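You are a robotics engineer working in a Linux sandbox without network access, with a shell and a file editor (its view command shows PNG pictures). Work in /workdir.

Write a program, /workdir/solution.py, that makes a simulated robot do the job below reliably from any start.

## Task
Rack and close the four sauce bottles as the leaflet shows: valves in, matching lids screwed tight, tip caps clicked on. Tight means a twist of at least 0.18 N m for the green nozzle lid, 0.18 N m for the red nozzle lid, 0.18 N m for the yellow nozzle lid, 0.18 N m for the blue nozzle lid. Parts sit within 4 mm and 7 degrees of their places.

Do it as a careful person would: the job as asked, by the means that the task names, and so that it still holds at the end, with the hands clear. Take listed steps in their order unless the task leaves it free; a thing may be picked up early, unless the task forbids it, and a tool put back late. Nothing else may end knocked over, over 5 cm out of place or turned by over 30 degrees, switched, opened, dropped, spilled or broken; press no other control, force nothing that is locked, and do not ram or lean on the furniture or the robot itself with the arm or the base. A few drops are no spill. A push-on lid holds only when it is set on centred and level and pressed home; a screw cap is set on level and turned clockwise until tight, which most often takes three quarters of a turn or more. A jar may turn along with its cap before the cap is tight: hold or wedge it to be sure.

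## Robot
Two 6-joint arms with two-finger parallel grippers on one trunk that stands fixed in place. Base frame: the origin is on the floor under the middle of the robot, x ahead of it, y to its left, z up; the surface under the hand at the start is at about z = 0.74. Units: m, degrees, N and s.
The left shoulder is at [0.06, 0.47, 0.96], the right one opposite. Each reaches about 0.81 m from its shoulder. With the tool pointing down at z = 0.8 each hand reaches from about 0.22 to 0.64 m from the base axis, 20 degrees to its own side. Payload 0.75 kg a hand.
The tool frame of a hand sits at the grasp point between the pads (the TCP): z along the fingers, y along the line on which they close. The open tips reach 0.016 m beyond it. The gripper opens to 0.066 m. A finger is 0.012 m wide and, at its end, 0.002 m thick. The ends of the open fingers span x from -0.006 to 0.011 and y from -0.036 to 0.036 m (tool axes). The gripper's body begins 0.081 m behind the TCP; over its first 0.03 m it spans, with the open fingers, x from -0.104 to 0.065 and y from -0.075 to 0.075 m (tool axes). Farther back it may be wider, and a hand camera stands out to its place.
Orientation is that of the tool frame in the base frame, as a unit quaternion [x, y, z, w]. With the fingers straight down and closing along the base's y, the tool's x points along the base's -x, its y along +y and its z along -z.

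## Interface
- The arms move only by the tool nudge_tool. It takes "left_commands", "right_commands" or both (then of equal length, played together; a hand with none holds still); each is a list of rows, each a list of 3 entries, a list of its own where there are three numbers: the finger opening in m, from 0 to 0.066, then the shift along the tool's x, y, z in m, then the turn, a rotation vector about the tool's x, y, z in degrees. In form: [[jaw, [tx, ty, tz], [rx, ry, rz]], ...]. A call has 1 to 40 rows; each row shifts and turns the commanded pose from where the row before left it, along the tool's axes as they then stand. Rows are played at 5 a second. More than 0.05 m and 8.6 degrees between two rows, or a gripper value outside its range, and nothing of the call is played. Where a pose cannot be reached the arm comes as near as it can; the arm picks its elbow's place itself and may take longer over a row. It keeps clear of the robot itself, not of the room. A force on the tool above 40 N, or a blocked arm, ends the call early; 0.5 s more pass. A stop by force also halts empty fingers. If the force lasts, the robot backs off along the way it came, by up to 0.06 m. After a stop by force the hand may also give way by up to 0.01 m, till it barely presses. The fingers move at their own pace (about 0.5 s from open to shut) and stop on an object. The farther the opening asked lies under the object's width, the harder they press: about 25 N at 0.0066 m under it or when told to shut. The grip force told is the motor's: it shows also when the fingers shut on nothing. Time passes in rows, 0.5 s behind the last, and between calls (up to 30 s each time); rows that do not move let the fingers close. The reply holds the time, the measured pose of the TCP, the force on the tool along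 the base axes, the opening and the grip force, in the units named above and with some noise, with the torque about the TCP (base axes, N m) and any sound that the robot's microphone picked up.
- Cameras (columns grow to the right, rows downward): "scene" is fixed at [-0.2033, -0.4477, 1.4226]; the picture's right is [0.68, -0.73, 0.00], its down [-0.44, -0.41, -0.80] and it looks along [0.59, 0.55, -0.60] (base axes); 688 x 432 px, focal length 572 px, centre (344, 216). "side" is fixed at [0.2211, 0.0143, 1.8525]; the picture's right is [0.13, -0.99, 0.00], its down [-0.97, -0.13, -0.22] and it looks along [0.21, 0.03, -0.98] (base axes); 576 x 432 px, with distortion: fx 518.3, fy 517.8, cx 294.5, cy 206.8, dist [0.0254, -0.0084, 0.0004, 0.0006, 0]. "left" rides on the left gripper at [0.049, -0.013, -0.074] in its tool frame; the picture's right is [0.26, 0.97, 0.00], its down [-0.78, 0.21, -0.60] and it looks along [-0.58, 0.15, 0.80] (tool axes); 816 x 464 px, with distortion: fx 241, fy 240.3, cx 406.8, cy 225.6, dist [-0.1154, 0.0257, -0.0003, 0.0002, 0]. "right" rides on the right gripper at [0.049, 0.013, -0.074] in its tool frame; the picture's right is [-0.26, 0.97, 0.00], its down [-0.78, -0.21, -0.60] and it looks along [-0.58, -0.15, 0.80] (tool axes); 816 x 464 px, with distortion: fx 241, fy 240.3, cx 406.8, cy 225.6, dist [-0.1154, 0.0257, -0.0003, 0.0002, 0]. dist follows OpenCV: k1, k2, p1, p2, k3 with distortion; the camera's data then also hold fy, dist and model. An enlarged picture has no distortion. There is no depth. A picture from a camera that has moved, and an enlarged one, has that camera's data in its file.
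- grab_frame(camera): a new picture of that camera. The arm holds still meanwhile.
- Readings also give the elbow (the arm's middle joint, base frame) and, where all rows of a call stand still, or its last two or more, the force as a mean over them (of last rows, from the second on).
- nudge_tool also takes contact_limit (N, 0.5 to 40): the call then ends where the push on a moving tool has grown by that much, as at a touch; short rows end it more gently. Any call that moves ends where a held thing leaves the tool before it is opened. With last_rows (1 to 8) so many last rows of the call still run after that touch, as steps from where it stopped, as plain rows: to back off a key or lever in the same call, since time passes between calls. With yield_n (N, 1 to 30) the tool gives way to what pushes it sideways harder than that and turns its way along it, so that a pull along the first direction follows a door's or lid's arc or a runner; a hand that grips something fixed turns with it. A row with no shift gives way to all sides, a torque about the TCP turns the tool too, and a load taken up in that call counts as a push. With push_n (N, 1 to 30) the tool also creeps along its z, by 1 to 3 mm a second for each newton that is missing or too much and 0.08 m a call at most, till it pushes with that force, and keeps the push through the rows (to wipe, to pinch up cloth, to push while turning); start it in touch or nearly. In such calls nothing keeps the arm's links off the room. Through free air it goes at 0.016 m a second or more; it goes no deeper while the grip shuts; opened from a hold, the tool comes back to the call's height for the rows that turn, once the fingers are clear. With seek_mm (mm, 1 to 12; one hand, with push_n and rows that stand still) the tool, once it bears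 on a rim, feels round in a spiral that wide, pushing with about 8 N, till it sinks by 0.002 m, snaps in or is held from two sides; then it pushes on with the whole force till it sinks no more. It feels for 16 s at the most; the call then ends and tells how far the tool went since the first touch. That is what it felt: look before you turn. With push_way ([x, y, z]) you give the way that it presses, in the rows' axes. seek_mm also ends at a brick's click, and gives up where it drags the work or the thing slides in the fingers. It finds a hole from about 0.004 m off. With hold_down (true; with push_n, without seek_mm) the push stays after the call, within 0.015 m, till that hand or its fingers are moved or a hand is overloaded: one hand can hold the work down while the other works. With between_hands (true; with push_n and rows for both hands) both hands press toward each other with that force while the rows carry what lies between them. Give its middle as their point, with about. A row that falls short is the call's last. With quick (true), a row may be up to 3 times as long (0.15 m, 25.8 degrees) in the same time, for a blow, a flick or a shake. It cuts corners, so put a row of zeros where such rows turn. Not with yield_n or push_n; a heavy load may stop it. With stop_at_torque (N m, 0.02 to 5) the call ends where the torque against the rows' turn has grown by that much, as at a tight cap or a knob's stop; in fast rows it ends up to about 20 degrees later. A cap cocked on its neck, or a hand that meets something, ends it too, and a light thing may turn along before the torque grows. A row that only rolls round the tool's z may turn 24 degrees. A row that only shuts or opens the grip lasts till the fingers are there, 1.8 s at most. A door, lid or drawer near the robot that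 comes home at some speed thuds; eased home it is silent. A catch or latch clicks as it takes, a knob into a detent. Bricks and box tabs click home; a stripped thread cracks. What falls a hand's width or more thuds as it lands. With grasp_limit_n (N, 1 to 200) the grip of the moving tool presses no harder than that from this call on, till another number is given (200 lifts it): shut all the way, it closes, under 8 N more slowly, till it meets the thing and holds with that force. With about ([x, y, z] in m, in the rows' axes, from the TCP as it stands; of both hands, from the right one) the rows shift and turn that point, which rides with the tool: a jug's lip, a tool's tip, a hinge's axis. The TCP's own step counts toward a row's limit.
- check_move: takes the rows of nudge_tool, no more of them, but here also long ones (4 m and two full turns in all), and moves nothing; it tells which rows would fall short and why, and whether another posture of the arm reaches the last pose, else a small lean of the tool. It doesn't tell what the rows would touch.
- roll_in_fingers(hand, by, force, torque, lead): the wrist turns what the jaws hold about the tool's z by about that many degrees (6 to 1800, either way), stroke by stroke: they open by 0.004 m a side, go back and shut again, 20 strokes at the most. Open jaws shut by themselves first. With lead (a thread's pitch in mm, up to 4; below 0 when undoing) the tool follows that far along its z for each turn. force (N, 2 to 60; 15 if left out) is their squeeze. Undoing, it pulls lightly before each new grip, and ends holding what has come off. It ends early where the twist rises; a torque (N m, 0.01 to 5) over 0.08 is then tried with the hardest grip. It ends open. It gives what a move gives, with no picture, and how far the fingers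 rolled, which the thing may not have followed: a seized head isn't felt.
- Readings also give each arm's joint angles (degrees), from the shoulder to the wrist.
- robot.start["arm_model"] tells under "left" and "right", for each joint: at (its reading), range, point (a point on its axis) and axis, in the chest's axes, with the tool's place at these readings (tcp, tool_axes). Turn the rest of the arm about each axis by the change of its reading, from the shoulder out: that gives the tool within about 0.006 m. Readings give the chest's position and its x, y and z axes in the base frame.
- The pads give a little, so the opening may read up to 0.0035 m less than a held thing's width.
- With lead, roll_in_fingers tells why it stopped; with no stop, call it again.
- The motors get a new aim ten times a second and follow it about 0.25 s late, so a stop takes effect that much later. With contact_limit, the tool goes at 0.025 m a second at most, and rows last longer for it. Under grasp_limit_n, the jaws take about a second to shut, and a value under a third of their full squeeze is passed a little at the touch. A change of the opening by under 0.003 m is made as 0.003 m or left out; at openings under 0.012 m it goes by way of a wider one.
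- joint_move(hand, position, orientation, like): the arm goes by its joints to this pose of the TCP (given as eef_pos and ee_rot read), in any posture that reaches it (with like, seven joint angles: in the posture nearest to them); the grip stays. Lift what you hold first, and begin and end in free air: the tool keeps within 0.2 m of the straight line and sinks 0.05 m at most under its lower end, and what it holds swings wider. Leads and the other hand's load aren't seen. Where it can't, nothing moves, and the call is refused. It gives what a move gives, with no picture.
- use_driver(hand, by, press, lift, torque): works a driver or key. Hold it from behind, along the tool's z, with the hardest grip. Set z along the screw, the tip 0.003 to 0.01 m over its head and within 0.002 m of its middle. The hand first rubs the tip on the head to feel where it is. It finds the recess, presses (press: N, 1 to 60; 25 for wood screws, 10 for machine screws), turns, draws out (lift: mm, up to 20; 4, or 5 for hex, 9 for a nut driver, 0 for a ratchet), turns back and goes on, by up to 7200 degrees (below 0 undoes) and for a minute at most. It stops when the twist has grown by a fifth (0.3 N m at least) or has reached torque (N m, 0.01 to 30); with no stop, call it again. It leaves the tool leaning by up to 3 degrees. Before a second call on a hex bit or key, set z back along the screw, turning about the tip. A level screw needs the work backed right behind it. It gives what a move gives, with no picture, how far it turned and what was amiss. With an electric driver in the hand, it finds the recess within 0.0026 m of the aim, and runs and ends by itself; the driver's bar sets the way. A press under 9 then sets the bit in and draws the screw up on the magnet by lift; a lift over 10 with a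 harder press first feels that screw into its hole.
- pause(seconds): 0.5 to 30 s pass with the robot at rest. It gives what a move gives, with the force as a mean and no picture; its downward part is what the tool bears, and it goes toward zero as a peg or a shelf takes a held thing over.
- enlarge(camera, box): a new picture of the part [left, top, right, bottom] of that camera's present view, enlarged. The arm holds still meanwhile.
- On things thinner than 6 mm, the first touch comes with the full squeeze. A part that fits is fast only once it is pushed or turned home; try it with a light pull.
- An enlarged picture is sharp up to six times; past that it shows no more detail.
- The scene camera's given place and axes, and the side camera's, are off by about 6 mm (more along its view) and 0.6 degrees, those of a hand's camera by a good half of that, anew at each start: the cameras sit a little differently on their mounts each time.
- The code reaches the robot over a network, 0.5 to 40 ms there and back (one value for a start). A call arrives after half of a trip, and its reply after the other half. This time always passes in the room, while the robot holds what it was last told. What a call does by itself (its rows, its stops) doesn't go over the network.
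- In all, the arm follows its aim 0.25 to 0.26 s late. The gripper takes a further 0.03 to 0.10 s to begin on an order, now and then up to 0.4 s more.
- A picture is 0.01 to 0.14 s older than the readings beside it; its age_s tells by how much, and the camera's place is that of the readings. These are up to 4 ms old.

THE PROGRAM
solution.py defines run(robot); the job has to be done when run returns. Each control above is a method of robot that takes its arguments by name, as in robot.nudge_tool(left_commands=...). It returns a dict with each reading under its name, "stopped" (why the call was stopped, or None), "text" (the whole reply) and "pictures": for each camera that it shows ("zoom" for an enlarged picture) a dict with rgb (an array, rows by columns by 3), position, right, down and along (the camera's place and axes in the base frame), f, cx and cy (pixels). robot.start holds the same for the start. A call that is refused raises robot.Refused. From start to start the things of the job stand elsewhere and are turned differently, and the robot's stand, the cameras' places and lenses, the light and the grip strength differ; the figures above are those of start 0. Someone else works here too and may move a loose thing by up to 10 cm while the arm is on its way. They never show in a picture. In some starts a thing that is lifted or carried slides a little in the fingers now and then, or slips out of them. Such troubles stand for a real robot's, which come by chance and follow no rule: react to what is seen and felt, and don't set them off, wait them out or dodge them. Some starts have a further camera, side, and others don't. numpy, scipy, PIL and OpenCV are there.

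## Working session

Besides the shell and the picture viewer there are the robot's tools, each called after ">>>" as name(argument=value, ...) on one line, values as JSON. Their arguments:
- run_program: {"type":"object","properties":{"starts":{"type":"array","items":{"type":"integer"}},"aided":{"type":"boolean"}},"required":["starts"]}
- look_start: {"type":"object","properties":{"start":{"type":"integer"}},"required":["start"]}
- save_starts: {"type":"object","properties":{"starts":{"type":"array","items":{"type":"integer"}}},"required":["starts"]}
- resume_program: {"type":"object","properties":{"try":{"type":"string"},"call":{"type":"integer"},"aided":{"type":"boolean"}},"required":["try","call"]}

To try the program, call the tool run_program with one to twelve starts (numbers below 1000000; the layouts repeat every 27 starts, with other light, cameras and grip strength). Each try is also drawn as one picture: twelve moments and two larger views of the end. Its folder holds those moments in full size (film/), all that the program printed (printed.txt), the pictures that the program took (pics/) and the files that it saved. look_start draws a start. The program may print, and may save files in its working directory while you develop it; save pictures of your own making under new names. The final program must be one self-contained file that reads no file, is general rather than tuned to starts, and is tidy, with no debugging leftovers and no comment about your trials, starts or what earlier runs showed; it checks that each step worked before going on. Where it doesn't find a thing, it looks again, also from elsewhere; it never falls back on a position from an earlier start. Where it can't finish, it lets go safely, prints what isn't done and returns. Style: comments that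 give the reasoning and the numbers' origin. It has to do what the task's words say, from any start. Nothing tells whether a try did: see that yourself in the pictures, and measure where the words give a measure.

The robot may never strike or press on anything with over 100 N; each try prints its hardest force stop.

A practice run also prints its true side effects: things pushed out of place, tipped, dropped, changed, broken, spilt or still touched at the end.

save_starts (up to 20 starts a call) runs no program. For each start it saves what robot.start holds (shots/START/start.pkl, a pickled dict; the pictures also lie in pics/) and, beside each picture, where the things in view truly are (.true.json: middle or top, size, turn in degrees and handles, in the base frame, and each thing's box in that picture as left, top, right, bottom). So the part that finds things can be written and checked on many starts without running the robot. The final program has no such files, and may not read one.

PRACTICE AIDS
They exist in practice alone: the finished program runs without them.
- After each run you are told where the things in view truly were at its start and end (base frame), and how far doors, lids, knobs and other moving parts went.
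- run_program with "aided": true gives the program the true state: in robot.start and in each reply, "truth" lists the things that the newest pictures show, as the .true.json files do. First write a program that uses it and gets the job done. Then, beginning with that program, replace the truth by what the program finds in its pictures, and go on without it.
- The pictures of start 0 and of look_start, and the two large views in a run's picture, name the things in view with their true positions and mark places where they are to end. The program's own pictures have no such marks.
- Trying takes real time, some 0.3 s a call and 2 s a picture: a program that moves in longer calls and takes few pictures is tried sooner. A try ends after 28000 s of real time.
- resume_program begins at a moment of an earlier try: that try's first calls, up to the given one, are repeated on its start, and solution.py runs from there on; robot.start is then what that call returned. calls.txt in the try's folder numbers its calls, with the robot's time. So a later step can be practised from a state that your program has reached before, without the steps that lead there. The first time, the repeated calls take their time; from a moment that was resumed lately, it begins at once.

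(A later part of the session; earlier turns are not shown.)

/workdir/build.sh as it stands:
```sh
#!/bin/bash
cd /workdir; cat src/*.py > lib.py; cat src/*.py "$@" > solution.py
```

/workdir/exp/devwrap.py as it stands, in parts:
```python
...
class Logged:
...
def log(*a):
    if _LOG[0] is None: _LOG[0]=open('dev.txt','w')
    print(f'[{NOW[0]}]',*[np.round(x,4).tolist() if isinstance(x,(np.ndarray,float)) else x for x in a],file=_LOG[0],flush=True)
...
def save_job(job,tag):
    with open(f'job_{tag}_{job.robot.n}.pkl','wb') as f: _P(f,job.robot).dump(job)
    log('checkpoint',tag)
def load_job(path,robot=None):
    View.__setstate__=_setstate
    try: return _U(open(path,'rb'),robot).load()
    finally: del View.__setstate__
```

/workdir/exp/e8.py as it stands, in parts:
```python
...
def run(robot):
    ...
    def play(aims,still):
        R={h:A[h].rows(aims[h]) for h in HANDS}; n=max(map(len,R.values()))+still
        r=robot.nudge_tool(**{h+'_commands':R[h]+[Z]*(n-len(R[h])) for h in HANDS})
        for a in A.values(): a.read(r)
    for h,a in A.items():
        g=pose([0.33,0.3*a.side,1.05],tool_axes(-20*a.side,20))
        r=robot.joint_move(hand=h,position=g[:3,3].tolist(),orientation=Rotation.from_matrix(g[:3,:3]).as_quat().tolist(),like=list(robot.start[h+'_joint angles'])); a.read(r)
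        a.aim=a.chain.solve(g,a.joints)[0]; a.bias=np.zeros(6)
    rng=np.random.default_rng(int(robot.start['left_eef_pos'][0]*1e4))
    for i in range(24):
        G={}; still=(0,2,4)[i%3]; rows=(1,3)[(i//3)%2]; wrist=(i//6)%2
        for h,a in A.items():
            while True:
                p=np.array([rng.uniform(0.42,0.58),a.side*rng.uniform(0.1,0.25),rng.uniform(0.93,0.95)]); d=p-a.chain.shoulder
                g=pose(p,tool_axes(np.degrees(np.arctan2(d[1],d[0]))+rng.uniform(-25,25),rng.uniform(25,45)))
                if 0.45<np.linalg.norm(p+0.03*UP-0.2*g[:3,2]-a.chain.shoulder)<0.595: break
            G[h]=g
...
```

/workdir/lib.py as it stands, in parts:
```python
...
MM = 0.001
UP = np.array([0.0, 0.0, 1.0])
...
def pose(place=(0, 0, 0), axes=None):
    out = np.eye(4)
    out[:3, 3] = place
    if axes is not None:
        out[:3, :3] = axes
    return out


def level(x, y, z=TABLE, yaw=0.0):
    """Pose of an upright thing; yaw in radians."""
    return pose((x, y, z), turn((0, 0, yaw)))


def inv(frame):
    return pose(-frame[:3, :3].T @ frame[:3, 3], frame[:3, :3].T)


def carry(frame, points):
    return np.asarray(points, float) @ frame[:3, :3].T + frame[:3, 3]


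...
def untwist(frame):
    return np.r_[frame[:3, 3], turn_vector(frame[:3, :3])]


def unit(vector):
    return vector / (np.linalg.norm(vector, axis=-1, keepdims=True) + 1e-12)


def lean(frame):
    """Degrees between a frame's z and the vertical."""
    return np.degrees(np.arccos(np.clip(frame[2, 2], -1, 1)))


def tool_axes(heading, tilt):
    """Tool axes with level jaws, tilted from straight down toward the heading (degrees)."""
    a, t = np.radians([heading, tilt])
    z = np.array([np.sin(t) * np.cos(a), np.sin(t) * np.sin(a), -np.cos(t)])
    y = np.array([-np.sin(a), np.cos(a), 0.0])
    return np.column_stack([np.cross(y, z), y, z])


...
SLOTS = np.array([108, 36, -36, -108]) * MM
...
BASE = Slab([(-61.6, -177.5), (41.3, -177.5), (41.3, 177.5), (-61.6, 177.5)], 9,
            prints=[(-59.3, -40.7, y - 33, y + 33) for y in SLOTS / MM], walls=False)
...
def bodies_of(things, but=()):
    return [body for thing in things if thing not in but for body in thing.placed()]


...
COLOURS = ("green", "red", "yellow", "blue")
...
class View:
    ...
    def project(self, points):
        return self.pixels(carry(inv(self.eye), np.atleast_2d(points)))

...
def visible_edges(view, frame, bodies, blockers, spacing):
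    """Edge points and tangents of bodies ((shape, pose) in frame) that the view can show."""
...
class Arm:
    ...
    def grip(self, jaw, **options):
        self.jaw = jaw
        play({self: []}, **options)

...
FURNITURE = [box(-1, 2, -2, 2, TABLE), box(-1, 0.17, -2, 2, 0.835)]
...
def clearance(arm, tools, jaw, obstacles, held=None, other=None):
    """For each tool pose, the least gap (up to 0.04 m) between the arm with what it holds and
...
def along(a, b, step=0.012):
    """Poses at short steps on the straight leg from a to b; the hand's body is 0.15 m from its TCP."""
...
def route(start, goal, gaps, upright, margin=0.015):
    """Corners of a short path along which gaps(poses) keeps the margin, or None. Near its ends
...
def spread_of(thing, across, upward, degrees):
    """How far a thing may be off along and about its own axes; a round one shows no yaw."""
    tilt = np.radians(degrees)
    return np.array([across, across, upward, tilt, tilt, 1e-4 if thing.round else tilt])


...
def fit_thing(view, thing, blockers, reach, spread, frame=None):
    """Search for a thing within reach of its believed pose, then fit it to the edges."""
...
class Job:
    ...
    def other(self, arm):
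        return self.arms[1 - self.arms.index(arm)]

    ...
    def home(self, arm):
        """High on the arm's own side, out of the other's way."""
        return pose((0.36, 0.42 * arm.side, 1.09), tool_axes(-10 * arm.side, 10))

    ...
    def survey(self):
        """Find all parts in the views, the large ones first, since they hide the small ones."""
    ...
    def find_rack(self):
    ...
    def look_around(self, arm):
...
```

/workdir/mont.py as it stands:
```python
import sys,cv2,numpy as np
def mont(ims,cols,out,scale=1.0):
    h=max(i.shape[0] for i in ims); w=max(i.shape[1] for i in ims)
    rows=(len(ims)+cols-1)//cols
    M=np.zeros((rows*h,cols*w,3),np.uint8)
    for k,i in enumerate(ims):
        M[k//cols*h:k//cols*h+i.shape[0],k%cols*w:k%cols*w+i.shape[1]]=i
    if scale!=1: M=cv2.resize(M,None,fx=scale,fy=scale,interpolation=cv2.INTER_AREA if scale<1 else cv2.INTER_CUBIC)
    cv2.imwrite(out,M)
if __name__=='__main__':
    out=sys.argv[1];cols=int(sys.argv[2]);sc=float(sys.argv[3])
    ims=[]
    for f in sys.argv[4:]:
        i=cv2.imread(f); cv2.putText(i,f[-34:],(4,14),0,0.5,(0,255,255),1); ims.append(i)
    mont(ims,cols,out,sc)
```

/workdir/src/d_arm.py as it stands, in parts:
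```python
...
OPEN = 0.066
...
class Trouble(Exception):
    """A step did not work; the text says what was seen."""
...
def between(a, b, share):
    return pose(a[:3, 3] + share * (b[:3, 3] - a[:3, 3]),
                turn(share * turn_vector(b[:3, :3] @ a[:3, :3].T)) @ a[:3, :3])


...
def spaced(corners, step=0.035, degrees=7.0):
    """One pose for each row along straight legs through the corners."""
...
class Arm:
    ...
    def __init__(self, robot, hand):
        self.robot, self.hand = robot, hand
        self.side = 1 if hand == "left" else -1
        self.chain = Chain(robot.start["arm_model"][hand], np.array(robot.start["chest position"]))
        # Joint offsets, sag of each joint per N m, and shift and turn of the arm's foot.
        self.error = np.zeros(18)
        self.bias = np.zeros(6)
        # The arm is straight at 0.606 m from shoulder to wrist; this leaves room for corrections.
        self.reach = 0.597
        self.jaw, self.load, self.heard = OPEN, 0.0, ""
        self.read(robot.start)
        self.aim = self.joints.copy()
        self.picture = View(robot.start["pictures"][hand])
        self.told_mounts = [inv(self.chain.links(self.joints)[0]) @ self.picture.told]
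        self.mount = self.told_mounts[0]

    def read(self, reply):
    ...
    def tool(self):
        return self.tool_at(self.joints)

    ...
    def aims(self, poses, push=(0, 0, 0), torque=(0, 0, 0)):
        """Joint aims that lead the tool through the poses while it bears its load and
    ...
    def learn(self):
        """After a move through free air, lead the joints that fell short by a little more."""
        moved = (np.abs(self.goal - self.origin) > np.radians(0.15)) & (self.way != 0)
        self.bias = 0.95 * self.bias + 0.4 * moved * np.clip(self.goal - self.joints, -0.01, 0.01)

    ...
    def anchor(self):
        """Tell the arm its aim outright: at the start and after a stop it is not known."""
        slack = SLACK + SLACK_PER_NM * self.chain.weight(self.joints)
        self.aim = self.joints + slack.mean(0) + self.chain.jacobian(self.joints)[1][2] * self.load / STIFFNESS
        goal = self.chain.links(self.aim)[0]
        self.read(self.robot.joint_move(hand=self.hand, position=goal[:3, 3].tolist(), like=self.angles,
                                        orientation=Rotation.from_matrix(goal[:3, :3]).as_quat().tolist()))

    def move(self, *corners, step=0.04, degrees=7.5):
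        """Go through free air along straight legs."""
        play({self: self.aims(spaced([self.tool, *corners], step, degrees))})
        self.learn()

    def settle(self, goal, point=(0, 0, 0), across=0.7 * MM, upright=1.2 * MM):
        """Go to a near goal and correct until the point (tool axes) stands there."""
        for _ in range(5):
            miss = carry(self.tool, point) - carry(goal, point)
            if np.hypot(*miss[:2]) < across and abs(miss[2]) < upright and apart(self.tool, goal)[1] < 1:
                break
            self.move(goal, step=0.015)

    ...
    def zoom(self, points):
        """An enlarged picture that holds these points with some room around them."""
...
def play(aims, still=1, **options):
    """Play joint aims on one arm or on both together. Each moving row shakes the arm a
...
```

```bash
cd /workdir; python3 - <<'E'
s=open('src/d_arm.py').read()
s=s.replace('''        self.jaw, self.load, self.heard = OPEN, 0.0, ""
''','''        self.jaw, self.load, self.heard = OPEN, 0.0, ""
        # The thing in the fingers and its pose in the tool's frame.
        self.held = self.in_hand = None
''')
open('src/d_arm.py','w').write(s)
E
cat > src/h_work.py <<'E'

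    def bodies(self, but=()):
        for arm in self.arms:
            if arm.held and arm.in_hand is not None:
                arm.held.frame = arm.tool @ arm.in_hand
        return bodies_of(self.things, but)

    def gaps(self, arm, but=(), jaw=None):
        """A function that tells the arm's clearance at poses, leaving out some things."""
        obstacles = self.bodies([arm.held, *but]) + FURNITURE
        held = (arm.held, arm.in_hand) if arm.held else None
        return lambda poses: clearance(arm, poses, arm.jaw if jaw is None else jaw, obstacles, held, self.other(arm))

    def travel(self, arm, goal):
        corners = route(arm.tool, goal, self.gaps(arm), upright=arm.held is not None)
        if corners is None:
            raise Trouble(f"the {arm.hand} arm finds no free way to {goal[:3, 3].round(3)}")
        arm.move(*corners)

    def look(self, arm, thing, reach=0.005, points=None, view=None, degrees=0.4):
        """Fit a thing, as this arm sees it now, in an enlarged picture."""
        blockers = self.bodies([thing])
        points = thing.corners() if points is None else points
        view = view or arm.zoom(np.vstack([points + shift for shift in reach * np.r_[np.eye(3), -np.eye(3)]]))
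        blockers = self.bodies([thing])
        fit = fit_thing(view, thing, blockers, reach, spread_of(thing, reach, 0.003, degrees))
        fit.view = view
        log('look',arm.hand,thing.name,round(fit.share,2),fit.count,(untwist(inv(thing.frame)@fit.frame)*np.repeat([1000,57.3],3)).round(1))
        shot(view,thing,fit,blockers)
        return fit


# The point of the pads that holds things, in the tool's frame.
PAD = np.array([4.5, 0, 11]) * MM


def grip_pose(place, heading, tilt):
    axes = tool_axes(heading, tilt)
    return pose(place - axes @ PAD, axes)


def raised(frame, height):
    return pose(UP * height) @ frame
E
cat >> exp/devwrap.py <<'E'
def shot(view,thing,fit,blockers):
    img=cv2.convertScaleAbs(view.rgb[:,:,::-1],alpha=1.25); P,T=visible_edges(view,fit.frame,thing.bodies,blockers,7)
    if len(P):
        for u,v in view.project(carry(fit.frame,P)): cv2.circle(img,(int(u*16),int(v*16)),16,(255,0,255) if thing.colour=='yellow' or thing.kind=='valve' else (0,255,255),-1,cv2.LINE_AA,4)
    cv2.putText(img,f'{NOW[0]} {thing.name} {fit.share:.2f}',(8,26),0,0.9,(255,255,0),2)
    _os.makedirs('fit',exist_ok=True); cv2.imwrite(f'fit/{NOW[0]:04d}_{thing.kind}.jpg',img)
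def resume(robot):
    """the job of the newest checkpoint whose arms stand as they do now"""
    import glob
    for f in sorted(glob.glob('/workdir/runs/*/job_*.pkl'),reverse=True):
        try: key=_pk.load(open(f.replace('.pkl','.key'),'rb'))
        except Exception: continue
        if abs(key[0]-robot.start['clock'])<0.25 and np.abs(np.array(key[1])-np.r_[robot.start['left_eef_pos'],robot.start['right_eef_pos']]).max()<0.002:
            R=Logged(robot,int(f.split('_')[-1][:-4])); NOW[0]=R.n; job=load_job(f,R); log('resumed',f)
            for a in job.arms: a.read(robot.start)
            return job
    return None
def checkpoint(job,tag):
    r=job.robot.pause(seconds=0.5)
    for a in job.arms: a.read(r)
    save_job(job,tag); _pk.dump((r['clock'],np.r_[r['left_eef_pos'],r['right_eef_pos']]),open(f'job_{tag}_{job.robot.n}.key','wb'))
def state(arm,tag=''):
    log(tag,arm.hand,'tool',(arm.tool[:3,3]*1000).round(1),'F',arm.force,'M',arm.moment,'w',round(arm.width*1000,1),'sq',arm.squeeze,'lead',np.degrees(arm.aim-arm.joints).round(2))
def begin(robot):
    job=resume(robot) if robot.start['clock']>1 else None
    if job: return job
    job=Job(Logged(robot))
    for arm in job.arms: arm.anchor()
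    play({arm:arm.aims(spaced([arm.tool,pose(UP*max(0,1.05-arm.tool[2,3]))@arm.tool,job.home(arm)],0.04,7.5)) for arm in job.arms})
    job.find_rack()
    for arm in job.arms: job.look_around(arm)
    job.survey(); job.views=[]; job.sightings=[]; checkpoint(job,'survey')
    return job
E
cat > exp/e11.py <<'E'
def plate_step(job):
    plate,rack=job.plate,job.rack
    seat=rack.frame@pose((0,0,BASE.height+0.0425)); over=raised(seat,0.026)
    grips={}
    for arm in job.arms:
        lifted=plate.frame.copy(); lifted[2,3]=over[2,3]
        path=np.concatenate([along(plate.frame,lifted),along(lifted,over),along(over,seat)])
        O=job.bodies([plate,rack]); best=[]
        for tilt in range(0,51,5):
            G=grip_pose(np.array([0,arm.side*0.164,0.008]),-90*arm.side,tilt)
            g=clearance(arm,path@G,0.05,O).min(); best.append((min(g,0.02)-abs(tilt-25)*1e-4,tilt,G,g))
        _,tilt,grips[arm],g=max(best,key=lambda b:b[0]); log(arm.hand,'tilt',tilt,g)
    for arm in job.arms:
        arm.jaw=0.052; job.travel(arm,raised(plate.frame@grips[arm],0.035))
    frames={}
    def end(arm,frame): return carry(frame,[(x,arm.side*y,z) for x in(-.036,.036) for y in(.10,.18) for z in(0,.01)])
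    for arm in job.arms:
        frames[arm]=job.look(arm,plate,0.005,end(arm,plate.frame)).frame
    for h in (0.012,0):
        play({arm:arm.aims(spaced([arm.tool,raised(frames[arm]@grips[arm],h)],0.012)) for arm in job.arms})
    for arm in job.arms:
        arm.settle(frames[arm]@grips[arm],PAD); state(arm,'at plate'); log('miss',1000*(carry(arm.tool,PAD)-carry(frames[arm]@grips[arm],PAD)))
    for arm in job.arms: arm.jaw=0.0
    play({arm:[] for arm in job.arms},still=2)
    hand={arm:inv(arm.tool)@frames[arm] for arm in job.arms}
    for arm in job.arms: state(arm,'shut'); arm.load=0.6
    def carry_to(*frames_,step=0.02):
        now={arm:arm.tool@hand[arm] for arm in job.arms}; mid=between(*now.values(),0.5)
        P=spaced([mid,*frames_],step,3)
        play({arm:arm.aims([p@inv(hand[arm]) for p in P]) for arm in job.arms})
    def look_hand():
        for arm in job.arms:
            plate.frame=arm.tool@hand[arm]; f=job.look(arm,plate,0.003,end(arm,plate.frame),degrees=2); hand[arm]=inv(arm.tool)@f.frame; state(arm,'held')
    lifted=plate.frame.copy(); lifted[2,3]=over[2,3]
    carry_to(lifted); look_hand()
    carry_to(pose((-0.03,0,0))@over); look_hand()
    pins={}
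    for arm in job.arms:
        plate.frame=arm.tool@hand[arm]
        f=job.look(arm,rack,0.003,carry(rack.frame,[(x,arm.side*y,z) for x in(-.03,.03) for y in(.14,.18) for z in(0,.07)]))
        pins[arm]=carry(f.frame,[0,arm.side*0.162,BASE.height+0.0425])
    def goal(arm,h):
        hole=carry(hand[arm],[0,arm.side*0.162,0]); G=seat@inv(hand[arm]); G[:3,3]+=pins[arm]+UP*h-carry(G,hole); return G,hole
    for h in (0.026,0.022,0.022,0.014,0.006,0.0,-0.004):
        play({arm:arm.aims(spaced([arm.tool,goal(arm,h)[0]],0.01)) for arm in job.arms})
        for arm in job.arms:
            arm.learn() if h>0.02 else 0
            log(h,arm.hand,(1000*(carry(arm.tool,goal(arm,h)[1])-pins[arm])).round(1),arm.force,arm.width)
    for arm in job.arms: arm.jaw=0.05; arm.load=0
    play({arm:arm.aims([arm.tool]) for arm in job.arms},still=2)
    play({arm:arm.aims(spaced([arm.tool,raised(arm.tool,0.04)],0.02)) for arm in job.arms})
    plate.frame=seat
    for arm in job.arms: job.look(arm,plate,0.004,end(arm,seat),degrees=1)
    for arm in job.arms: job.travel(arm,job.home(arm))
def run(robot):
    try:
        job=begin(robot); plate_step(job); checkpoint(job,'plate')
    except Exception: print(_tb.format_exc())
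E
./build.sh exp/devwrap.py exp/e11.py; python3 -c "import solution"
```

```text
(no output)
```

>>> run_program(starts=[1,16])

```text
start 1: the program ran to its end; ended at 119 s after 72 calls; force stops 0; side effects: none; picture: runs/013_start1/film.png
truly, at the start (base frame, m): black bottle plate middle [0.338, 0.052, 0.745], turned -90.0 degrees; mint sauce bottle middle [0.488, 0.364, 0.807], turned -161.0 degrees; drip valve middle [0.371, 0.283, 0.751], turned -92.0 degrees; red wine jus bottle middle [0.236, 0.098, 0.807], turned -56.0 degrees; drip valve middle [0.379, 0.36, 0.751], turned -144.0 degrees; mustard bottle middle [0.619, 0.333, 0.807], turned -135.0 degrees; drip valve middle [0.491, -0.298, 0.751], turned -51.0 degrees; aioli bottle middle [0.236, 0.431, 0.807], turned -91.0 degrees; drip valve middle [0.254, -0.326, 0.751], turned -179.0 degrees; green nozzle lid middle [0.685, -0.261, 0.767], turned -124.0 degrees; green tip cap middle [0.224, -0.157, 0.75], turned -104.0 degrees; red nozzle lid middle [0.421, -0.198, 0.767], turned -116.0 degrees; red tip cap middle [0.268, -0.087, 0.75], turned -58.0 degrees; yellow nozzle lid middle [0.384, -0.281, 0.767], turned -67.0 degrees; yellow tip cap middle [0.275, -0.214, 0.75], turned -12.0 degrees; blue nozzle lid middle [0.514, -0.216, 0.767], turned 0.0 degrees
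truly, at the end (base frame, m): black bottle plate middle [0.464, 0.034, 0.797], turned -90.0 degrees; mint sauce bottle middle [0.488, 0.364, 0.807], turned -161.0 degrees; drip valve middle [0.371, 0.283, 0.751], turned -92.0 degrees; red wine jus bottle middle [0.236, 0.098, 0.807], turned -56.0 degrees; drip valve middle [0.379, 0.36, 0.751], turned -144.0 degrees; mustard bottle middle [0.619, 0.333, 0.807], turned -135.0 degrees; drip valve middle [0.491, -0.298, 0.751], turned -51.0 degrees; aioli bottle middle [0.236, 0.431, 0.807], turned -91.0 degrees; drip valve middle [0.254, -0.326, 0.751], turned -179.0 degrees; green nozzle lid middle [0.685, -0.261, 0.767], turned -124.0 degrees; green tip cap middle [0.224, -0.157, 0.75], turned -104.0 degrees; red nozzle lid middle [0.421, -0.198, 0.767], turned -116.0 degrees; red tip cap middle [0.268, -0.087, 0.75], turned -58.0 degrees; yellow nozzle lid middle [0.384, -0.281, 0.767], turned -67.0 degrees; yellow tip cap middle [0.275, -0.214, 0.75], turned -12.0 degrees; blue nozzle lid middle [0.514, -0.216, 0.767], turned 0.0 degrees

start 16: the program ran to its end; ended at 119 s after 71 calls; force stops 0; side effects: none; picture: runs/013_start16/film.png
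truly, at the start (base frame, m): black bottle plate middle [0.492, -0.018, 0.745], turned -92.0 degrees; mint sauce bottle middle [0.401, 0.358, 0.807], turned -59.0 degrees; drip valve middle [0.481, 0.274, 0.751], turned 95.0 degrees; red wine jus bottle middle [0.395, 0.092, 0.807], turned -137.0 degrees; drip valve middle [0.669, 0.339, 0.751], turned -54.0 degrees; mustard bottle middle [0.687, 0.212, 0.807], turned -100.0 degrees; drip valve middle [0.709, -0.29, 0.751], turned -150.0 degrees; aioli bottle middle [0.558, 0.33, 0.807], turned 58.0 degrees; drip valve middle [0.429, -0.357, 0.751], turned 18.0 degrees; green nozzle lid middle [0.524, -0.306, 0.767], turned -79.0 degrees; green tip cap middle [0.538, -0.24, 0.75], turned -60.0 degrees; red nozzle lid middle [0.604, -0.323, 0.767], turned -94.0 degrees; red tip cap middle [0.42, -0.09, 0.75], turned -125.0 degrees; yellow nozzle lid middle [0.39, -0.274, 0.767], turned 27.0 degrees; yellow tip cap middle [0.714, -0.346, 0.75], turned 128.0 degrees; blue nozzle lid middle [0.608, -0.253, 0.767], turned -87.0 degrees
truly, at the end (base frame, m): black bottle plate middle [0.613, -0.015, 0.797], turned -90.0 degrees; mint sauce bottle middle [0.401, 0.358, 0.807], turned -59.0 degrees; drip valve middle [0.481, 0.274, 0.751], turned 95.0 degrees; red wine jus bottle middle [0.395, 0.092, 0.807], turned -137.0 degrees; drip valve middle [0.669, 0.339, 0.751], turned -54.0 degrees; mustard bottle middle [0.691, 0.211, 0.807], turned -99.0 degrees; drip valve middle [0.709, -0.29, 0.751], turned -150.0 degrees; aioli bottle middle [0.558, 0.33, 0.807], turned 58.0 degrees; drip valve middle [0.429, -0.357, 0.751], turned 18.0 degrees; green nozzle lid middle [0.524, -0.306, 0.767], turned -79.0 degrees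; green tip cap middle [0.538, -0.24, 0.75], turned -60.0 degrees; red nozzle lid middle [0.604, -0.323, 0.767], turned -94.0 degrees; red tip cap middle [0.42, -0.09, 0.75], turned -125.0 degrees; yellow nozzle lid middle [0.39, -0.274, 0.767], turned 27.0 degrees; yellow tip cap middle [0.714, -0.346, 0.75], turned 128.0 degrees; blue nozzle lid middle [0.608, -0.253, 0.767], turned -87.0 degrees
```

```bash
cd /workdir; for r in 013_start1 013_start16; do sed -n '/checkpoint survey/,$p' runs/$r/dev.txt | cut -c1-200; done; python3 mont.py v/m.png 4 0.5 runs/013_start16/fit/*.jpg
```

```text
[40] checkpoint survey
[40] left tilt 25 0.0296
[40] right tilt 25 0.0349
[43] look left plate 0.9 622 [0.5, -0.7, 0.7, -0.4, 0.1, 0.0]
[44] look right plate 0.96 705 [0.4, -0.9, -0.5, -0.1, 0.1, -0.1]
[46] at plate left tool [338.6, 219.6, 759.6] F [-0.8, 1.3, 4.3] M [-0.06, 0.16, -0.16] w 52.0 sq 0.1 lead [-0.03, -0.15, -0.28, -0.19, 0.04, 0.07]
[46] miss [0.1318, -0.2692, 0.0681]
[49] at plate right tool [342.7, -109.4, 759.7] F [2.2, 2.2, -4.8] M [-0.05, 0.13, 0.14] w 52.0 sq 0.1 lead [-0.02, -1.73, -0.36, -0.08, -0.3, 0.08]
[49] miss [-0.2997, 0.1795, 0.0286]
[50] shut left tool [338.3, 219.4, 759.3] F [-1.43, 0.46, 4.33] M [0.31, -0.11, 0.0] w 29.8 sq 32.8 lead [-0.01, -0.24, -0.26, -0.36, -0.07, 0.39]
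[50] shut right tool [343.3, -108.9, 760.3] F [1.16, 1.75, -1.21] M [0.02, -0.22, -0.13] w 29.6 sq 33.3 lead [-0.04, -1.69, -0.25, 0.11, -0.29, 0.12]
[52] look left plate 0.77 470 [0.7, -1.1, 0.8, -0.5, 0.1, 0.1]
[52] held left tool [338.9, 219.4, 838.0] F [0.1, -0.2, -5.8] M [-0.18, -0.08, 0.18] w 29.8 sq 32.8 lead [0.1, -1.4, -0.57, 0.34, 0.24, -0.37]
[53] look right plate 0.91 580 [-0.3, 1.5, 1.1, 0.3, -0.0, 0.0]
[53] held right tool [343.1, -108.0, 838.1] F [-1.4, -2.2, -7.7] M [0.1, -0.24, -0.15] w 29.6 sq 32.8 lead [-0.15, -1.66, -0.9, 0.49, 0.15, -0.23]
[55] look left plate 0.8 479 [-0.2, -0.7, 1.0, -0.4, -0.0, -0.3]
[55] held left tool [434.4, 203.6, 838.3] F [-8.2, 4.0, 0.2] M [-0.21, -0.21, 0.16] w 29.8 sq 32.6 lead [-0.26, -0.11, -1.06, 0.16, 0.5, -0.15]
[56] look right plate 0.88 578 [-0.7, 0.6, -0.3, 0.0, 0.0, 0.0]
[56] held right tool [435.9, -123.5, 839.1] F [-7.8, -5.2, 1.3] M [0.29, -0.18, -0.06] w 29.6 sq 33.7 lead [-0.47, -0.16, -1.09, 0.32, 0.54, 0.04]
[57] look left rack 0.83 439 [0.6, -0.7, -0.2, -0.2, 0.4, 0.2]
[58] look right rack 0.85 485 [0.0, -0.3, 0.2, 0.0, 0.3, -0.0]
[59] 0.026 left [0.1, 0.2, 27.2] [-8.8, 4.0, 0.5] 0.0298
[59] 0.026 right [0.5, 2.0, 26.9] [-8.8, -6.5, 0.0] 0.0296
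[60] 0.022 left [-0.3, -0.5, 22.6] [-3.4, 2.4, 3.3] 0.0298
[60] 0.022 right [0.7, 0.8, 22.4] [-8.1, -4.8, 2.0] 0.0296
[61] 0.022 left [-0.4, -1.4, 22.5] [-3.7, 1.9, 2.7] 0.0298
[61] 0.022 right [0.7, 0.4, 21.9] [6.4, 3.5, -3.5] 0.0296
[62] 0.014 left [-0.4, -0.8, 14.3] [-1.8, 0.9, 3.2] 0.0298
[62] 0.014 right [0.3, 0.8, 14.3] [1.4, 1.1, 4.4] 0.0296
[63] 0.006 left [-0.8, -1.0, 6.3] [-0.5, 0.1, 3.4] 0.0298
[63] 0.006 right [0.5, 0.7, 6.5] [-0.6, 0.8, 2.4] 0.0296
[64] 0.0 left [-0.4, -1.1, -0.1] [-4.0, 1.5, 2.0] 0.0298
[64] 0.0 right [1.0, 0.4, 0.5] [0.9, 0.4, 3.5] 0.0296
[65] -0.004 left [0.5, -1.1, -1.2] [-6.7, 2.2, 8.1] 0.0298
[65] -0.004 right [2.0, 0.4, -0.4] [-3.8, -3.7, 7.6] 0.0296
[68] look left plate 0.89 532 [1.0, -1.5, 0.3, -0.6, 0.2, 0.1]
[69] look right plate 0.94 641 [1.0, -0.5, 0.1, 0.1, 0.1, 0.1]
[72] checkpoint plate
[40] checkpoint survey
[40] left tilt 35 -0.0101
[40] right tilt 25 0.0287
[43] look left plate 0.91 770 [-0.4, 0.9, 1.0, -0.2, 0.1, -0.0]
[44] look right plate 0.86 643 [-0.1, 0.7, 0.2, 0.0, -0.0, -0.1]
[47] at plate left tool [495.8, 148.2, 759.7] F [-8.2, 4.4, 3.5] M [-0.08, -0.02, 0.03] w 52.0 sq 0.0 lead [0.05, -0.25, -1.04, -0.3, 0.49, 0.33]
[47] miss [-0.1076, 0.3864, -0.4902]
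[48] at plate right tool [484.9, -183.6, 760.8] F [1.0, 0.0, 4.4] M [-0.07, 0.23, 0.19] w 52.0 sq 0.1 lead [0.26, -0.32, -0.18, 0.1, -0.05, 0.29]
[48] miss [0.2534, -0.1028, 0.8095]
[49] shut left tool [496.0, 148.0, 759.7] F [-4.16, 2.44, 3.91] M [0.13, 0.09, -0.11] w 29.8 sq 32.6 lead [0.04, -0.29, -0.96, -0.27, 0.46, 0.27]
[49] shut right tool [484.9, -183.7, 760.5] F [-2.13, -1.4, 3.97] M [-0.14, -0.22, 0.04] w 29.8 sq 31.7 lead [0.29, -0.33, -0.26, -0.1, 0.05, 0.68]
[51] look left plate 0.92 832 [0.5, -1.0, 0.5, -0.3, -0.0, 0.3]
[51] held left tool [495.9, 147.9, 836.3] F [0.1, 0.2, -8.0] M [0.01, -0.14, 0.18] w 29.8 sq 32.1 lead [0.09, -2.06, -1.09, 0.07, 0.1, 0.24]
[52] look right plate 0.78 522 [0.9, 1.4, 0.3, 0.4, -0.2, 0.1]
[52] held right tool [486.7, -184.1, 838.1] F [0.8, 1.1, -7.7] M [-0.1, -0.22, -0.16] w 29.8 sq 32.1 lead [0.01, -2.33, -0.21, 0.34, -0.19, -0.22]
[54] look left plate 0.91 823 [-0.4, 0.4, 0.6, -0.2, 0.0, -0.0]
[54] held left tool [580.0, 151.0, 838.2] F [-15.2, 5.6, 1.5] M [-0.3, -0.06, 0.16] w 29.8 sq 32.2 lead [-0.27, -0.24, -1.16, 0.17, 0.09, -0.19]
[55] look right plate 0.82 552 [0.6, 0.1, 1.0, 0.5, -0.2, 0.2]
[55] held right tool [582.7, -181.0, 839.0] F [-15.3, -4.4, -0.1] M [0.22, -0.24, -0.16] w 29.8 sq 32.3 lead [-0.26, -0.84, -0.22, 0.05, -0.21, -0.17]
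[56] look left rack 0.79 498 [-0.0, 0.5, 0.3, -0.0, 0.3, -0.0]
[57] look right rack 0.8 471 [1.1, 1.0, -0.3, 0.1, 0.2, -0.1]
[58] 0.026 left [-0.8, -0.3, 27.1] [-21.0, 8.2, 1.1] 0.0298
[58] 0.026 right [-0.2, 2.7, 26.4] [-18.7, -5.2, -0.1] 0.0298
[59] 0.022 left [-0.8, -1.4, 22.3] [-19.3, 8.3, 0.8] 0.0298
[59] 0.022 right [-0.3, 2.1, 21.6] [4.9, 2.6, 1.6] 0.0298
[60] 0.022 left [-1.2, -1.6, 22.8] [6.2, -4.3, -5.3] 0.0298
[60] 0.022 right [-0.9, 2.0, 22.1] [22.6, 8.7, -3.2] 0.0298
[61] 0.014 left [-0.6, -1.3, 14.3] [1.4, -0.5, 2.7] 0.0298
[61] 0.014 right [-0.7, 1.5, 13.0] [-3.5, 0.5, 2.1] 0.0298
[62] 0.006 left [0.5, -1.4, 11.8] [0.7, -0.3, 7.8] 0.0298
[62] 0.006 right [0.8, 1.8, 10.7] [-19.4, -6.9, 3.0] 0.0298
[63] 0.0 left [1.4, -1.5, 11.2] [-8.1, 3.5, 12.6] 0.0298
[63] 0.0 right [0.7, 1.6, 3.1] [3.0, 2.8, 4.2] 0.0298
[64] -0.004 left [1.9, -1.8, 11.4] [-22.1, 10.4, 16.8] 0.0298
[64] -0.004 right [-0.4, 1.6, -1.2] [-14.0, -5.1, 3.0] 0.0298
[67] look left plate 0.93 616 [-0.2, 0.1, 0.6, -0.1, 0.0, -0.3]
[68] look right plate 0.86 576 [1.5, 1.4, -0.0, 0.4, 0.1, -0.4]
[71] checkpoint plate
```

View /workdir/v/m.png

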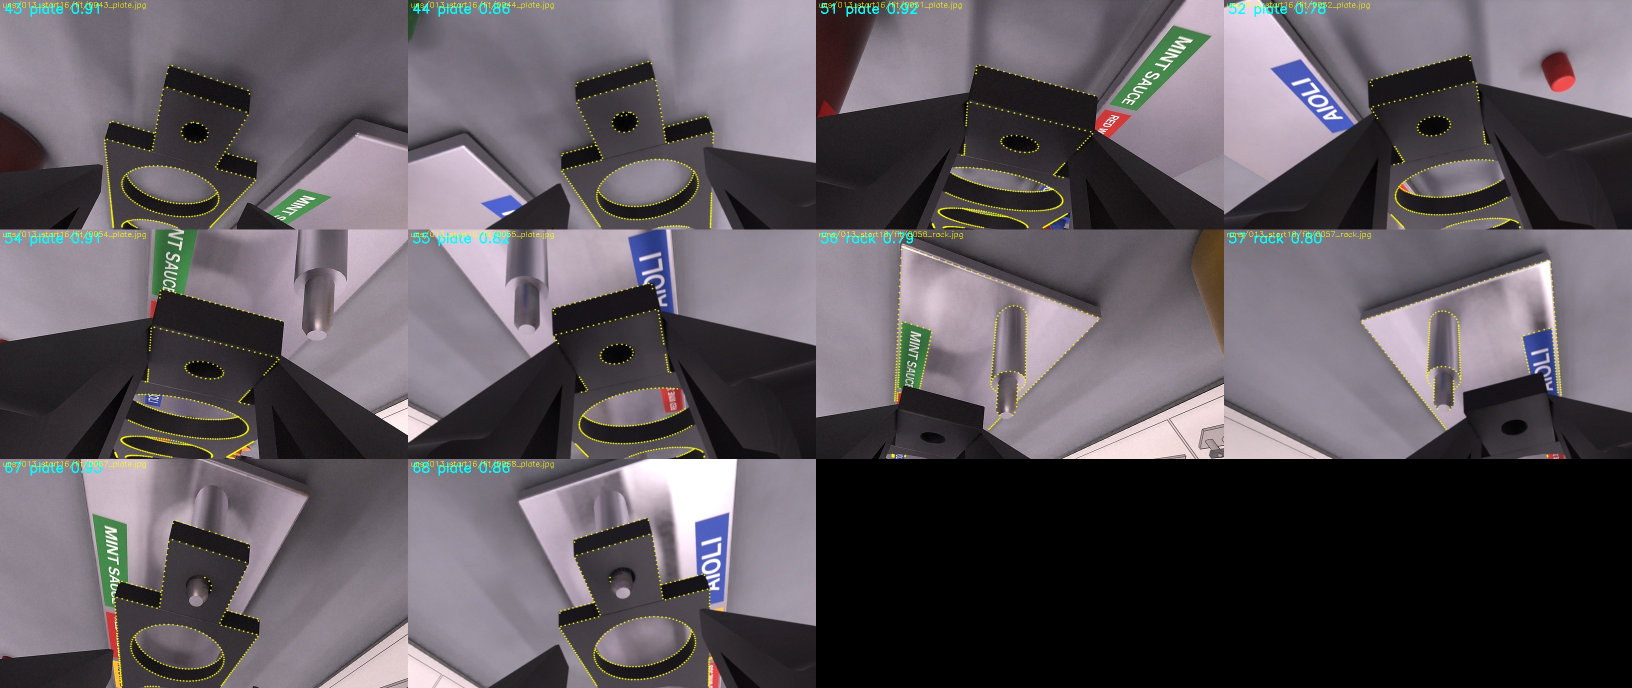

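```bash
cd /workdir
cat > exp/x_ops.py <<'E'
GRIP={'bottle':(0.126,0.062),'valve':(0.019,0.032),'lid':(0.0095,0.066),'cap':(0.012,0.034)}
HEADS=np.arange(-180,180,10); TILTS=np.arange(0,56,5)
def grip_table(job,arm,kind,place,heights,but):
    h,jaw=GRIP[kind]; O=job.bodies(but)+FURNITURE[1:]
    P=np.array([[[raised(grip_pose(place+UP*h,a,t),z) for z in heights] for a in HEADS] for t in TILTS])
    return clearance(arm,P,jaw,O).reshape(P.shape[:3]).min(2)
def choose(job,arm,thing,seat,entry,but,like=15):
    A=grip_table(job,arm,thing.kind,thing.place,(0,0.035),[thing]); B=grip_table(job,arm,thing.kind,seat,(0,entry+0.015),[thing]+but)
    def scored(T,place):
        d=place-arm.chain.shoulder; dev=np.abs((HEADS-np.degrees(np.arctan2(d[1],d[0]))+180)%360-180)
        return np.minimum(T,0.015)-dev*3e-5
    a,b=scored(A,thing.place),scored(B,seat); k=(a.max(1)+b.max(1)-abs(TILTS-like)*1e-4).argmax()
    i,j=a[k].argmax(),b[k].argmax(); log('choose',arm.hand,thing.name,'tilt',TILTS[k],HEADS[i],HEADS[j],A[k,i],B[k,j])
    return (TILTS[k],HEADS[i],HEADS[j]) if min(A[k,i],B[k,j])>0 else None
def look_held(job,arm,reach=0.003,degrees=3):
    f=job.look(arm,arm.held,reach,degrees=degrees) if job.bodies() else None
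    arm.in_hand=inv(arm.tool)@f.frame; log('lean',lean(f.frame),'pad in part',(1000*carry(inv(arm.in_hand),PAD)).round(1),'w',arm.width); return f
def fetch(job,arm,thing,heading,tilt,load=0):
    h,jaw=GRIP[thing.kind]; arm.jaw=jaw
    job.travel(arm,raised(grip_pose(thing.place+UP*h,heading,tilt),0.035))
    f=job.look(arm,thing); thing.frame=level(*f.frame[:3,3]); G=grip_pose(thing.place+UP*h,heading,tilt)
    arm.move(raised(G,0.02),G,step=0.015); arm.settle(G,PAD); log('miss',1000*(carry(arm.tool,PAD)-carry(G,PAD))); 
    f=job.look(arm,thing,0.002); thing.frame=level(*f.frame[:3,3]); state(arm,'open')
    arm.grip(0.0,still=2); state(arm,'shut'); arm.held=thing; arm.in_hand=inv(arm.tool)@thing.frame
    look_held(job,arm); arm.load=load
    arm.move(raised(arm.tool,0.035),step=0.015); state(arm,'lifted'); look_held(job,arm)
def holding(arm,place,heading):
    """tool pose with the held thing upright at place"""
    G=inv(arm.in_hand); yaw=np.radians(heading)-np.arctan2(-G[0,1],G[1,1]); return level(*place,yaw)@G
def part(arm): return arm.tool@arm.in_hand
def release(job,arm,jaw,up=0.035):
    arm.held.frame=part(arm); t=arm.held; arm.jaw=jaw; arm.load=0; arm.held=None
    play({arm:arm.aims([arm.tool])},still=2); arm.move(raised(arm.tool,up),step=0.02)
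    t.frame=level(*t.place); f=job.look(arm,t,0.004,degrees=3); t.frame=f.frame; log('set',t.name,(1000*t.place).round(1),lean(t.frame))
def named(job,name): return [t for t in job.things if t.name==name]
E
cat > exp/e12.py <<'E'
def bottle_step(job,k):
    b=named(job,COLOURS[k]+' bottle')[0]; seat=carry(job.rack.frame,[0,SLOTS[k],BASE.height]); arm=job.arms[0]
    c=choose(job,arm,b,seat,0.0525,[job.rack])
    if c is None: return
    tilt,h0,h1=c; fetch(job,arm,b,h0,tilt,2.0)
    over=holding(arm,seat+UP*0.068,h1); back=unit(over[:3,0]*[1,1,0])
    job.travel(arm,pose(back*0.0)@over); look_held(job,arm)
    f=job.look(arm,job.plate,0.003,carry(job.plate.frame,[(x,SLOTS[k]+y,0.01) for x in(-.036,.036) for y in(-.1,.1)])); hole=carry(f.frame,[0,SLOTS[k],0.01]); log('hole',1000*(hole-seat))
    offs=[(0,0)]+[(1.4*np.cos(a),1.4*np.sin(a)) for a in np.arange(6)*np.pi/3]+[(2.6*np.cos(a),2.6*np.sin(a)) for a in np.arange(12)*np.pi/6]
    for o in offs:
        at=hole+np.r_[o,0]*MM; foot=arm.in_hand[:3,3]
        arm.move(holding(arm,at+UP*0.004,h1),step=0.01); arm.settle(holding(arm,at+UP*0.004,h1),foot); p0=part(arm)[:3,3]-hole
        play({arm:arm.aims(spaced([arm.tool,holding(arm,at-UP*0.006,h1)],0.005))})
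        p=part(arm)[:3,3]-hole; log('peck',np.round(o,1),(1000*p0).round(1),(1000*p).round(1),arm.force)
        if p[2]<-0.0035: break
    else: raise Trouble('no hole')
    at=hole+p*[1,1,0]
    for z in (-0.03,-0.05,-0.0525,-0.056):
        play({arm:arm.aims(spaced([arm.tool,holding(arm,at+UP*z,h1)],0.012))}); log(z,(1000*(part(arm)[:3,3]-hole)).round(1),arm.force)
    release(job,arm,0.06); log('off seat',1000*(b.place-seat)); job.travel(arm,job.home(arm))
def run(robot):
    try:
        job=begin(robot)
        for k in range(4): bottle_step(job,k)
        checkpoint(job,'bottles')
    except Exception: print(_tb.format_exc())
E
./build.sh exp/devwrap.py exp/x_ops.py exp/e12.py; python3 -c "import solution"; ls runs/013_start1/job*
```

```text
runs/013_start1/job_plate_72.key
runs/013_start1/job_plate_72.pkl
runs/013_start1/job_survey_40.key
runs/013_start1/job_survey_40.pkl
```

>>> resume_program(try="013_start1", call=72)

```text
start 1: the program ran to its end; ended at 199 s after 63 calls; force stops 0; side effects: sauces bottle2 is still touched; picture: runs/014_start1/film.png
truly, at the start (base frame, m): black bottle plate middle [0.338, 0.052, 0.745], turned -90.0 degrees; mint sauce bottle middle [0.488, 0.364, 0.807], turned -161.0 degrees; drip valve middle [0.371, 0.283, 0.751], turned -92.0 degrees; red wine jus bottle middle [0.236, 0.098, 0.807], turned -56.0 degrees; drip valve middle [0.379, 0.36, 0.751], turned -144.0 degrees; mustard bottle middle [0.619, 0.333, 0.807], turned -135.0 degrees; drip valve middle [0.491, -0.298, 0.751], turned -51.0 degrees; aioli bottle middle [0.236, 0.431, 0.807], turned -91.0 degrees; drip valve middle [0.254, -0.326, 0.751], turned -179.0 degrees; green nozzle lid middle [0.685, -0.261, 0.767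], turned -124.0 degrees; green tip cap middle [0.224, -0.157, 0.75], turned -104.0 degrees; red nozzle lid middle [0.421, -0.198, 0.767], turned -116.0 degrees; red tip cap middle [0.268, -0.087, 0.75], turned -58.0 degrees; yellow nozzle lid middle [0.384, -0.281, 0.767], turned -67.0 degrees; yellow tip cap middle [0.275, -0.214, 0.75], turned -12.0 degrees; blue nozzle lid middle [0.514, -0.216, 0.767], turned 0.0 degrees
truly, at the end (base frame, m): black bottle plate middle [0.464, 0.034, 0.797], turned -90.0 degrees; mint sauce bottle middle [0.464, 0.141, 0.817], turned 169.0 degrees; drip valve middle [0.371, 0.283, 0.751], turned -92.0 degrees; red wine jus bottle middle [0.463, 0.07, 0.817], turned -45.0 degrees; drip valve middle [0.379, 0.36, 0.751], turned -144.0 degrees; mustard bottle middle [0.619, 0.333, 0.84], turned -134.0 degrees; drip valve middle [0.491, -0.298, 0.751], turned -51.0 degrees; aioli bottle middle [0.236, 0.431, 0.807], turned -91.0 degrees; drip valve middle [0.254, -0.326, 0.751], turned -179.0 degrees; green nozzle lid middle [0.685, -0.261, 0.767], turned -124.0 degrees; green tip cap middle [0.224, -0.157, 0.75], turned -104.0 degrees; red nozzle lid middle [0.421, -0.198, 0.767], turned -116.0 degrees; red tip cap middle [0.268, -0.087, 0.75], turned -58.0 degrees; yellow nozzle lid middle [0.384, -0.281, 0.767], turned -67.0 degrees; yellow tip cap middle [0.275, -0.214, 0.75], turned -12.0 degrees; blue nozzle lid middle [0.514, -0.216, 0.767], turned 0.0 degrees
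Traceback (most recent call last):
  File "solution.py", line 1478, in run
    for k in range(4): bottle_step(job,k)
                       ~~~~~~~~~~~^^^^^^^
  File "solution.py", line 1461, in bottle_step
    job.travel(arm,pose(back*0.0)@over); look_held(job,arm)
    ~~~~~~~~~~^^^^^^^^^^^^^^^^^^^^^^^^^
  File "solution.py", line 1312, in travel
    raise Trouble(f"the {arm.hand} arm finds no free way to {goal[:3, 3].round(3)}")
<run_path>.Trouble: the left arm finds no free way to [0.466 0.003 0.955]
```

```bash
cd /workdir; cat runs/014_start1/dev.txt | cut -c1-170; python3 mont.py v/m.png 4 0.5 $(ls runs/014_start1/fit/*.jpg | head -14)
```

```text
[72] resumed /workdir/runs/013_start1/job_plate_72.pkl
[72] choose left green bottle tilt 15 -10 -40 0.04 0.04
[74] look left green bottle 0.65 589 [-2.5, -1.3, -1.4, -0.0, 0.1, 0.0]
[75] miss [0.4, 0.3576, -0.3163]
[76] look left green bottle 0.64 574 [-0.0, 0.1, -0.1, 0.0, 0.1, 0.0]
[76] open left tool [489.3, 367.9, 876.2] F [2.2, -0.2, 2.3] M [-0.02, 0.26, 0.01] w 61.7 sq 0.1 lead [0.0, -0.25, 0.08, 0.13, -0.37, -0.19]
[77] shut left tool [489.5, 368.4, 875.5] F [0.02, 0.17, 5.15] M [0.35, 0.09, 0.03] w 41.2 sq 32.4 lead [0.05, -0.31, -0.01, 0.17, -0.18, 0.12]
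[78] look left green bottle 0.63 571 [0.3, 0.3, 0.1, -0.1, 0.2, -0.0]
[78] lean 0.2566 pad in part [-0.2, -0.0, 125.1] w 0.0412
[79] lifted left tool [489.9, 367.9, 909.3] F [1.4, 0.2, -8.6] M [0.01, -0.22, -0.03] w 41.2 sq 33.3 lead [0.02, -2.03, -0.94, 0.09, -0.01, 0.05]
[80] look left green bottle 0.59 529 [0.5, 0.1, 0.0, 0.0, -0.2, -0.0]
[80] lean 0.1236 pad in part [-0.2, -0.0, 125.1] w 0.0412
[82] look left green bottle 0.64 575 [-0.2, 0.0, 0.1, 0.0, 0.1, 0.0]
[82] lean 0.1555 pad in part [-0.1, -0.0, 125.0] w 0.0412
[83] look left plate 0.83 614 [1.0, -0.5, -0.5, -0.2, 0.3, 0.0]
[83] hole [1.0026, -0.4552, 51.5506]
[88] peck [0, 0] [0.3, -0.4, 3.7] [0.1, -0.4, -5.0] [0.6, -1.4, 0.7]
[89] -0.03 [0.3, -0.6, -29.4] [0.7, -1.2, 1.5]
[90] -0.05 [-0.4, -1.2, -49.2] [0.3, 0.3, 0.5]
[91] -0.0525 [-0.3, -0.6, -51.3] [0.4, -1.1, 3.7]
[92] -0.056 [1.5, -1.9, -51.5] [-0.9, 1.1, 7.4]
[95] look left green bottle 0.64 576 [-1.0, 0.3, -0.2, -0.1, 0.1, -0.0]
[95] set green bottle [466.3, 145.4, 748.9] 0.1789
[95] off seat [1.4447, -2.0213, -0.0632]
[96] choose left red bottle tilt 15 -60 -50 0.0345 0.0194
[98] look left red bottle 0.66 592 [-1.5, -1.8, 1.4, -0.4, 0.2, -0.0]
[100] miss [-0.0488, 0.5002, -0.8214]
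[101] look left red bottle 0.59 531 [-0.2, -0.3, 0.3, -0.5, 0.3, -0.0]
[101] open left tool [239.5, 99.5, 878.5] F [0.9, -0.3, -3.2] M [0.24, 0.05, -0.03] w 60.2 sq 0.0 lead [-0.02, -0.96, -0.85, -0.29, 0.04, 0.2]
[102] shut left tool [239.6, 99.4, 878.9] F [-0.58, 0.75, -0.61] M [0.19, 0.14, 0.04] w 41.4 sq 33.4 lead [-0.01, -0.86, -0.92, -0.28, 0.2, 0.33]
[103] look left red bottle 0.61 551 [0.3, -0.1, 0.3, -0.4, -0.0, -0.0]
[103] lean 0.3745 pad in part [0.3, -0.6, 125.2] w 0.0414
[104] lifted left tool [240.9, 98.7, 913.7] F [-0.6, -1.9, -9.3] M [-0.19, -0.18, -0.01] w 41.4 sq 33.3 lead [0.07, -1.92, -0.75, -0.25, -0.29, 0.23]
[105] look left red bottle 0.63 567 [0.2, 0.0, 0.0, 0.0, -0.1, 0.0]
[105] lean 0.2933 pad in part [0.3, -0.6, 125.2] w 0.0414
[107] look left red bottle 0.59 530 [-0.1, -0.0, 0.0, -0.0, 0.0, -0.0]
[107] lean 0.1354 pad in part [0.3, -0.6, 125.2] w 0.0414
[108] look left plate 0.9 607 [1.2, -1.1, -0.9, -0.2, -1.3, 0.1]
[108] hole [0.9053, -1.0211, 51.4688]
[114] peck [0, 0] [0.1, -0.1, 3.4] [-0.7, 0.4, -7.3] [2.1, -1.7, 2.3]
[115] -0.03 [-0.8, -0.0, -30.0] [0.8, -2.0, 2.0]
[116] -0.05 [-1.7, 0.1, -50.6] [-0.7, -0.6, 0.7]
[117] -0.0525 [-0.5, -0.7, -51.5] [5.6, -6.9, 0.5]
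[118] -0.056 [0.0, -1.4, -51.4] [-6.4, 7.2, 2.9]
[121] look left red bottle 0.65 579 [-1.1, 1.0, 0.0, -0.2, 0.2, -0.0]
[121] set red bottle [465.1, 74.0, 749.1] 0.2668
[121] off seat [-0.1708, -1.3964, 0.0695]
[122] choose left yellow bottle tilt 15 -10 -50 0.0341 0.0205
[124] look left yellow bottle 0.71 640 [-1.2, -0.4, -2.8, 0.1, 0.1, 0.0]
[130] miss [0.5238, -0.0597, 0.9318]
[131] look left yellow bottle 0.68 614 [-0.3, 0.1, -0.1, 0.1, 0.1, 0.0]
[131] open left tool [620.6, 337.8, 875.8] F [5.7, -1.7, 1.3] M [0.03, -0.08, 0.02] w 60.4 sq 0.1 lead [-0.02, -1.03, -0.27, -0.3, 0.13, 0.17]
[132] shut left tool [620.6, 338.1, 875.4] F [4.24, -1.28, 1.11] M [-0.19, -0.06, -0.03] w 40.9 sq 33.4 lead [-0.04, -1.07, -0.25, -0.17, 0.09, 0.18]
[133] look left yellow bottle 0.68 613 [0.6, 0.3, 0.4, 0.2, 0.1, 0.0]
[133] lean 0.1298 pad in part [-0.5, 0.1, 126.1] w 0.0409
[134] lifted left tool [621.0, 338.6, 908.3] F [2.9, 0.3, -8.5] M [-0.04, -0.21, -0.01] w 40.9 sq 33.1 lead [-0.01, -2.65, -1.04, 0.22, 0.05, -0.33]
[135] look left yellow bottle 0.67 607 [-0.0, -0.0, 0.1, 0.0, -0.0, 0.0]
[135] lean 0.1837 pad in part [-0.4, 0.1, 126.1] w 0.0409
```

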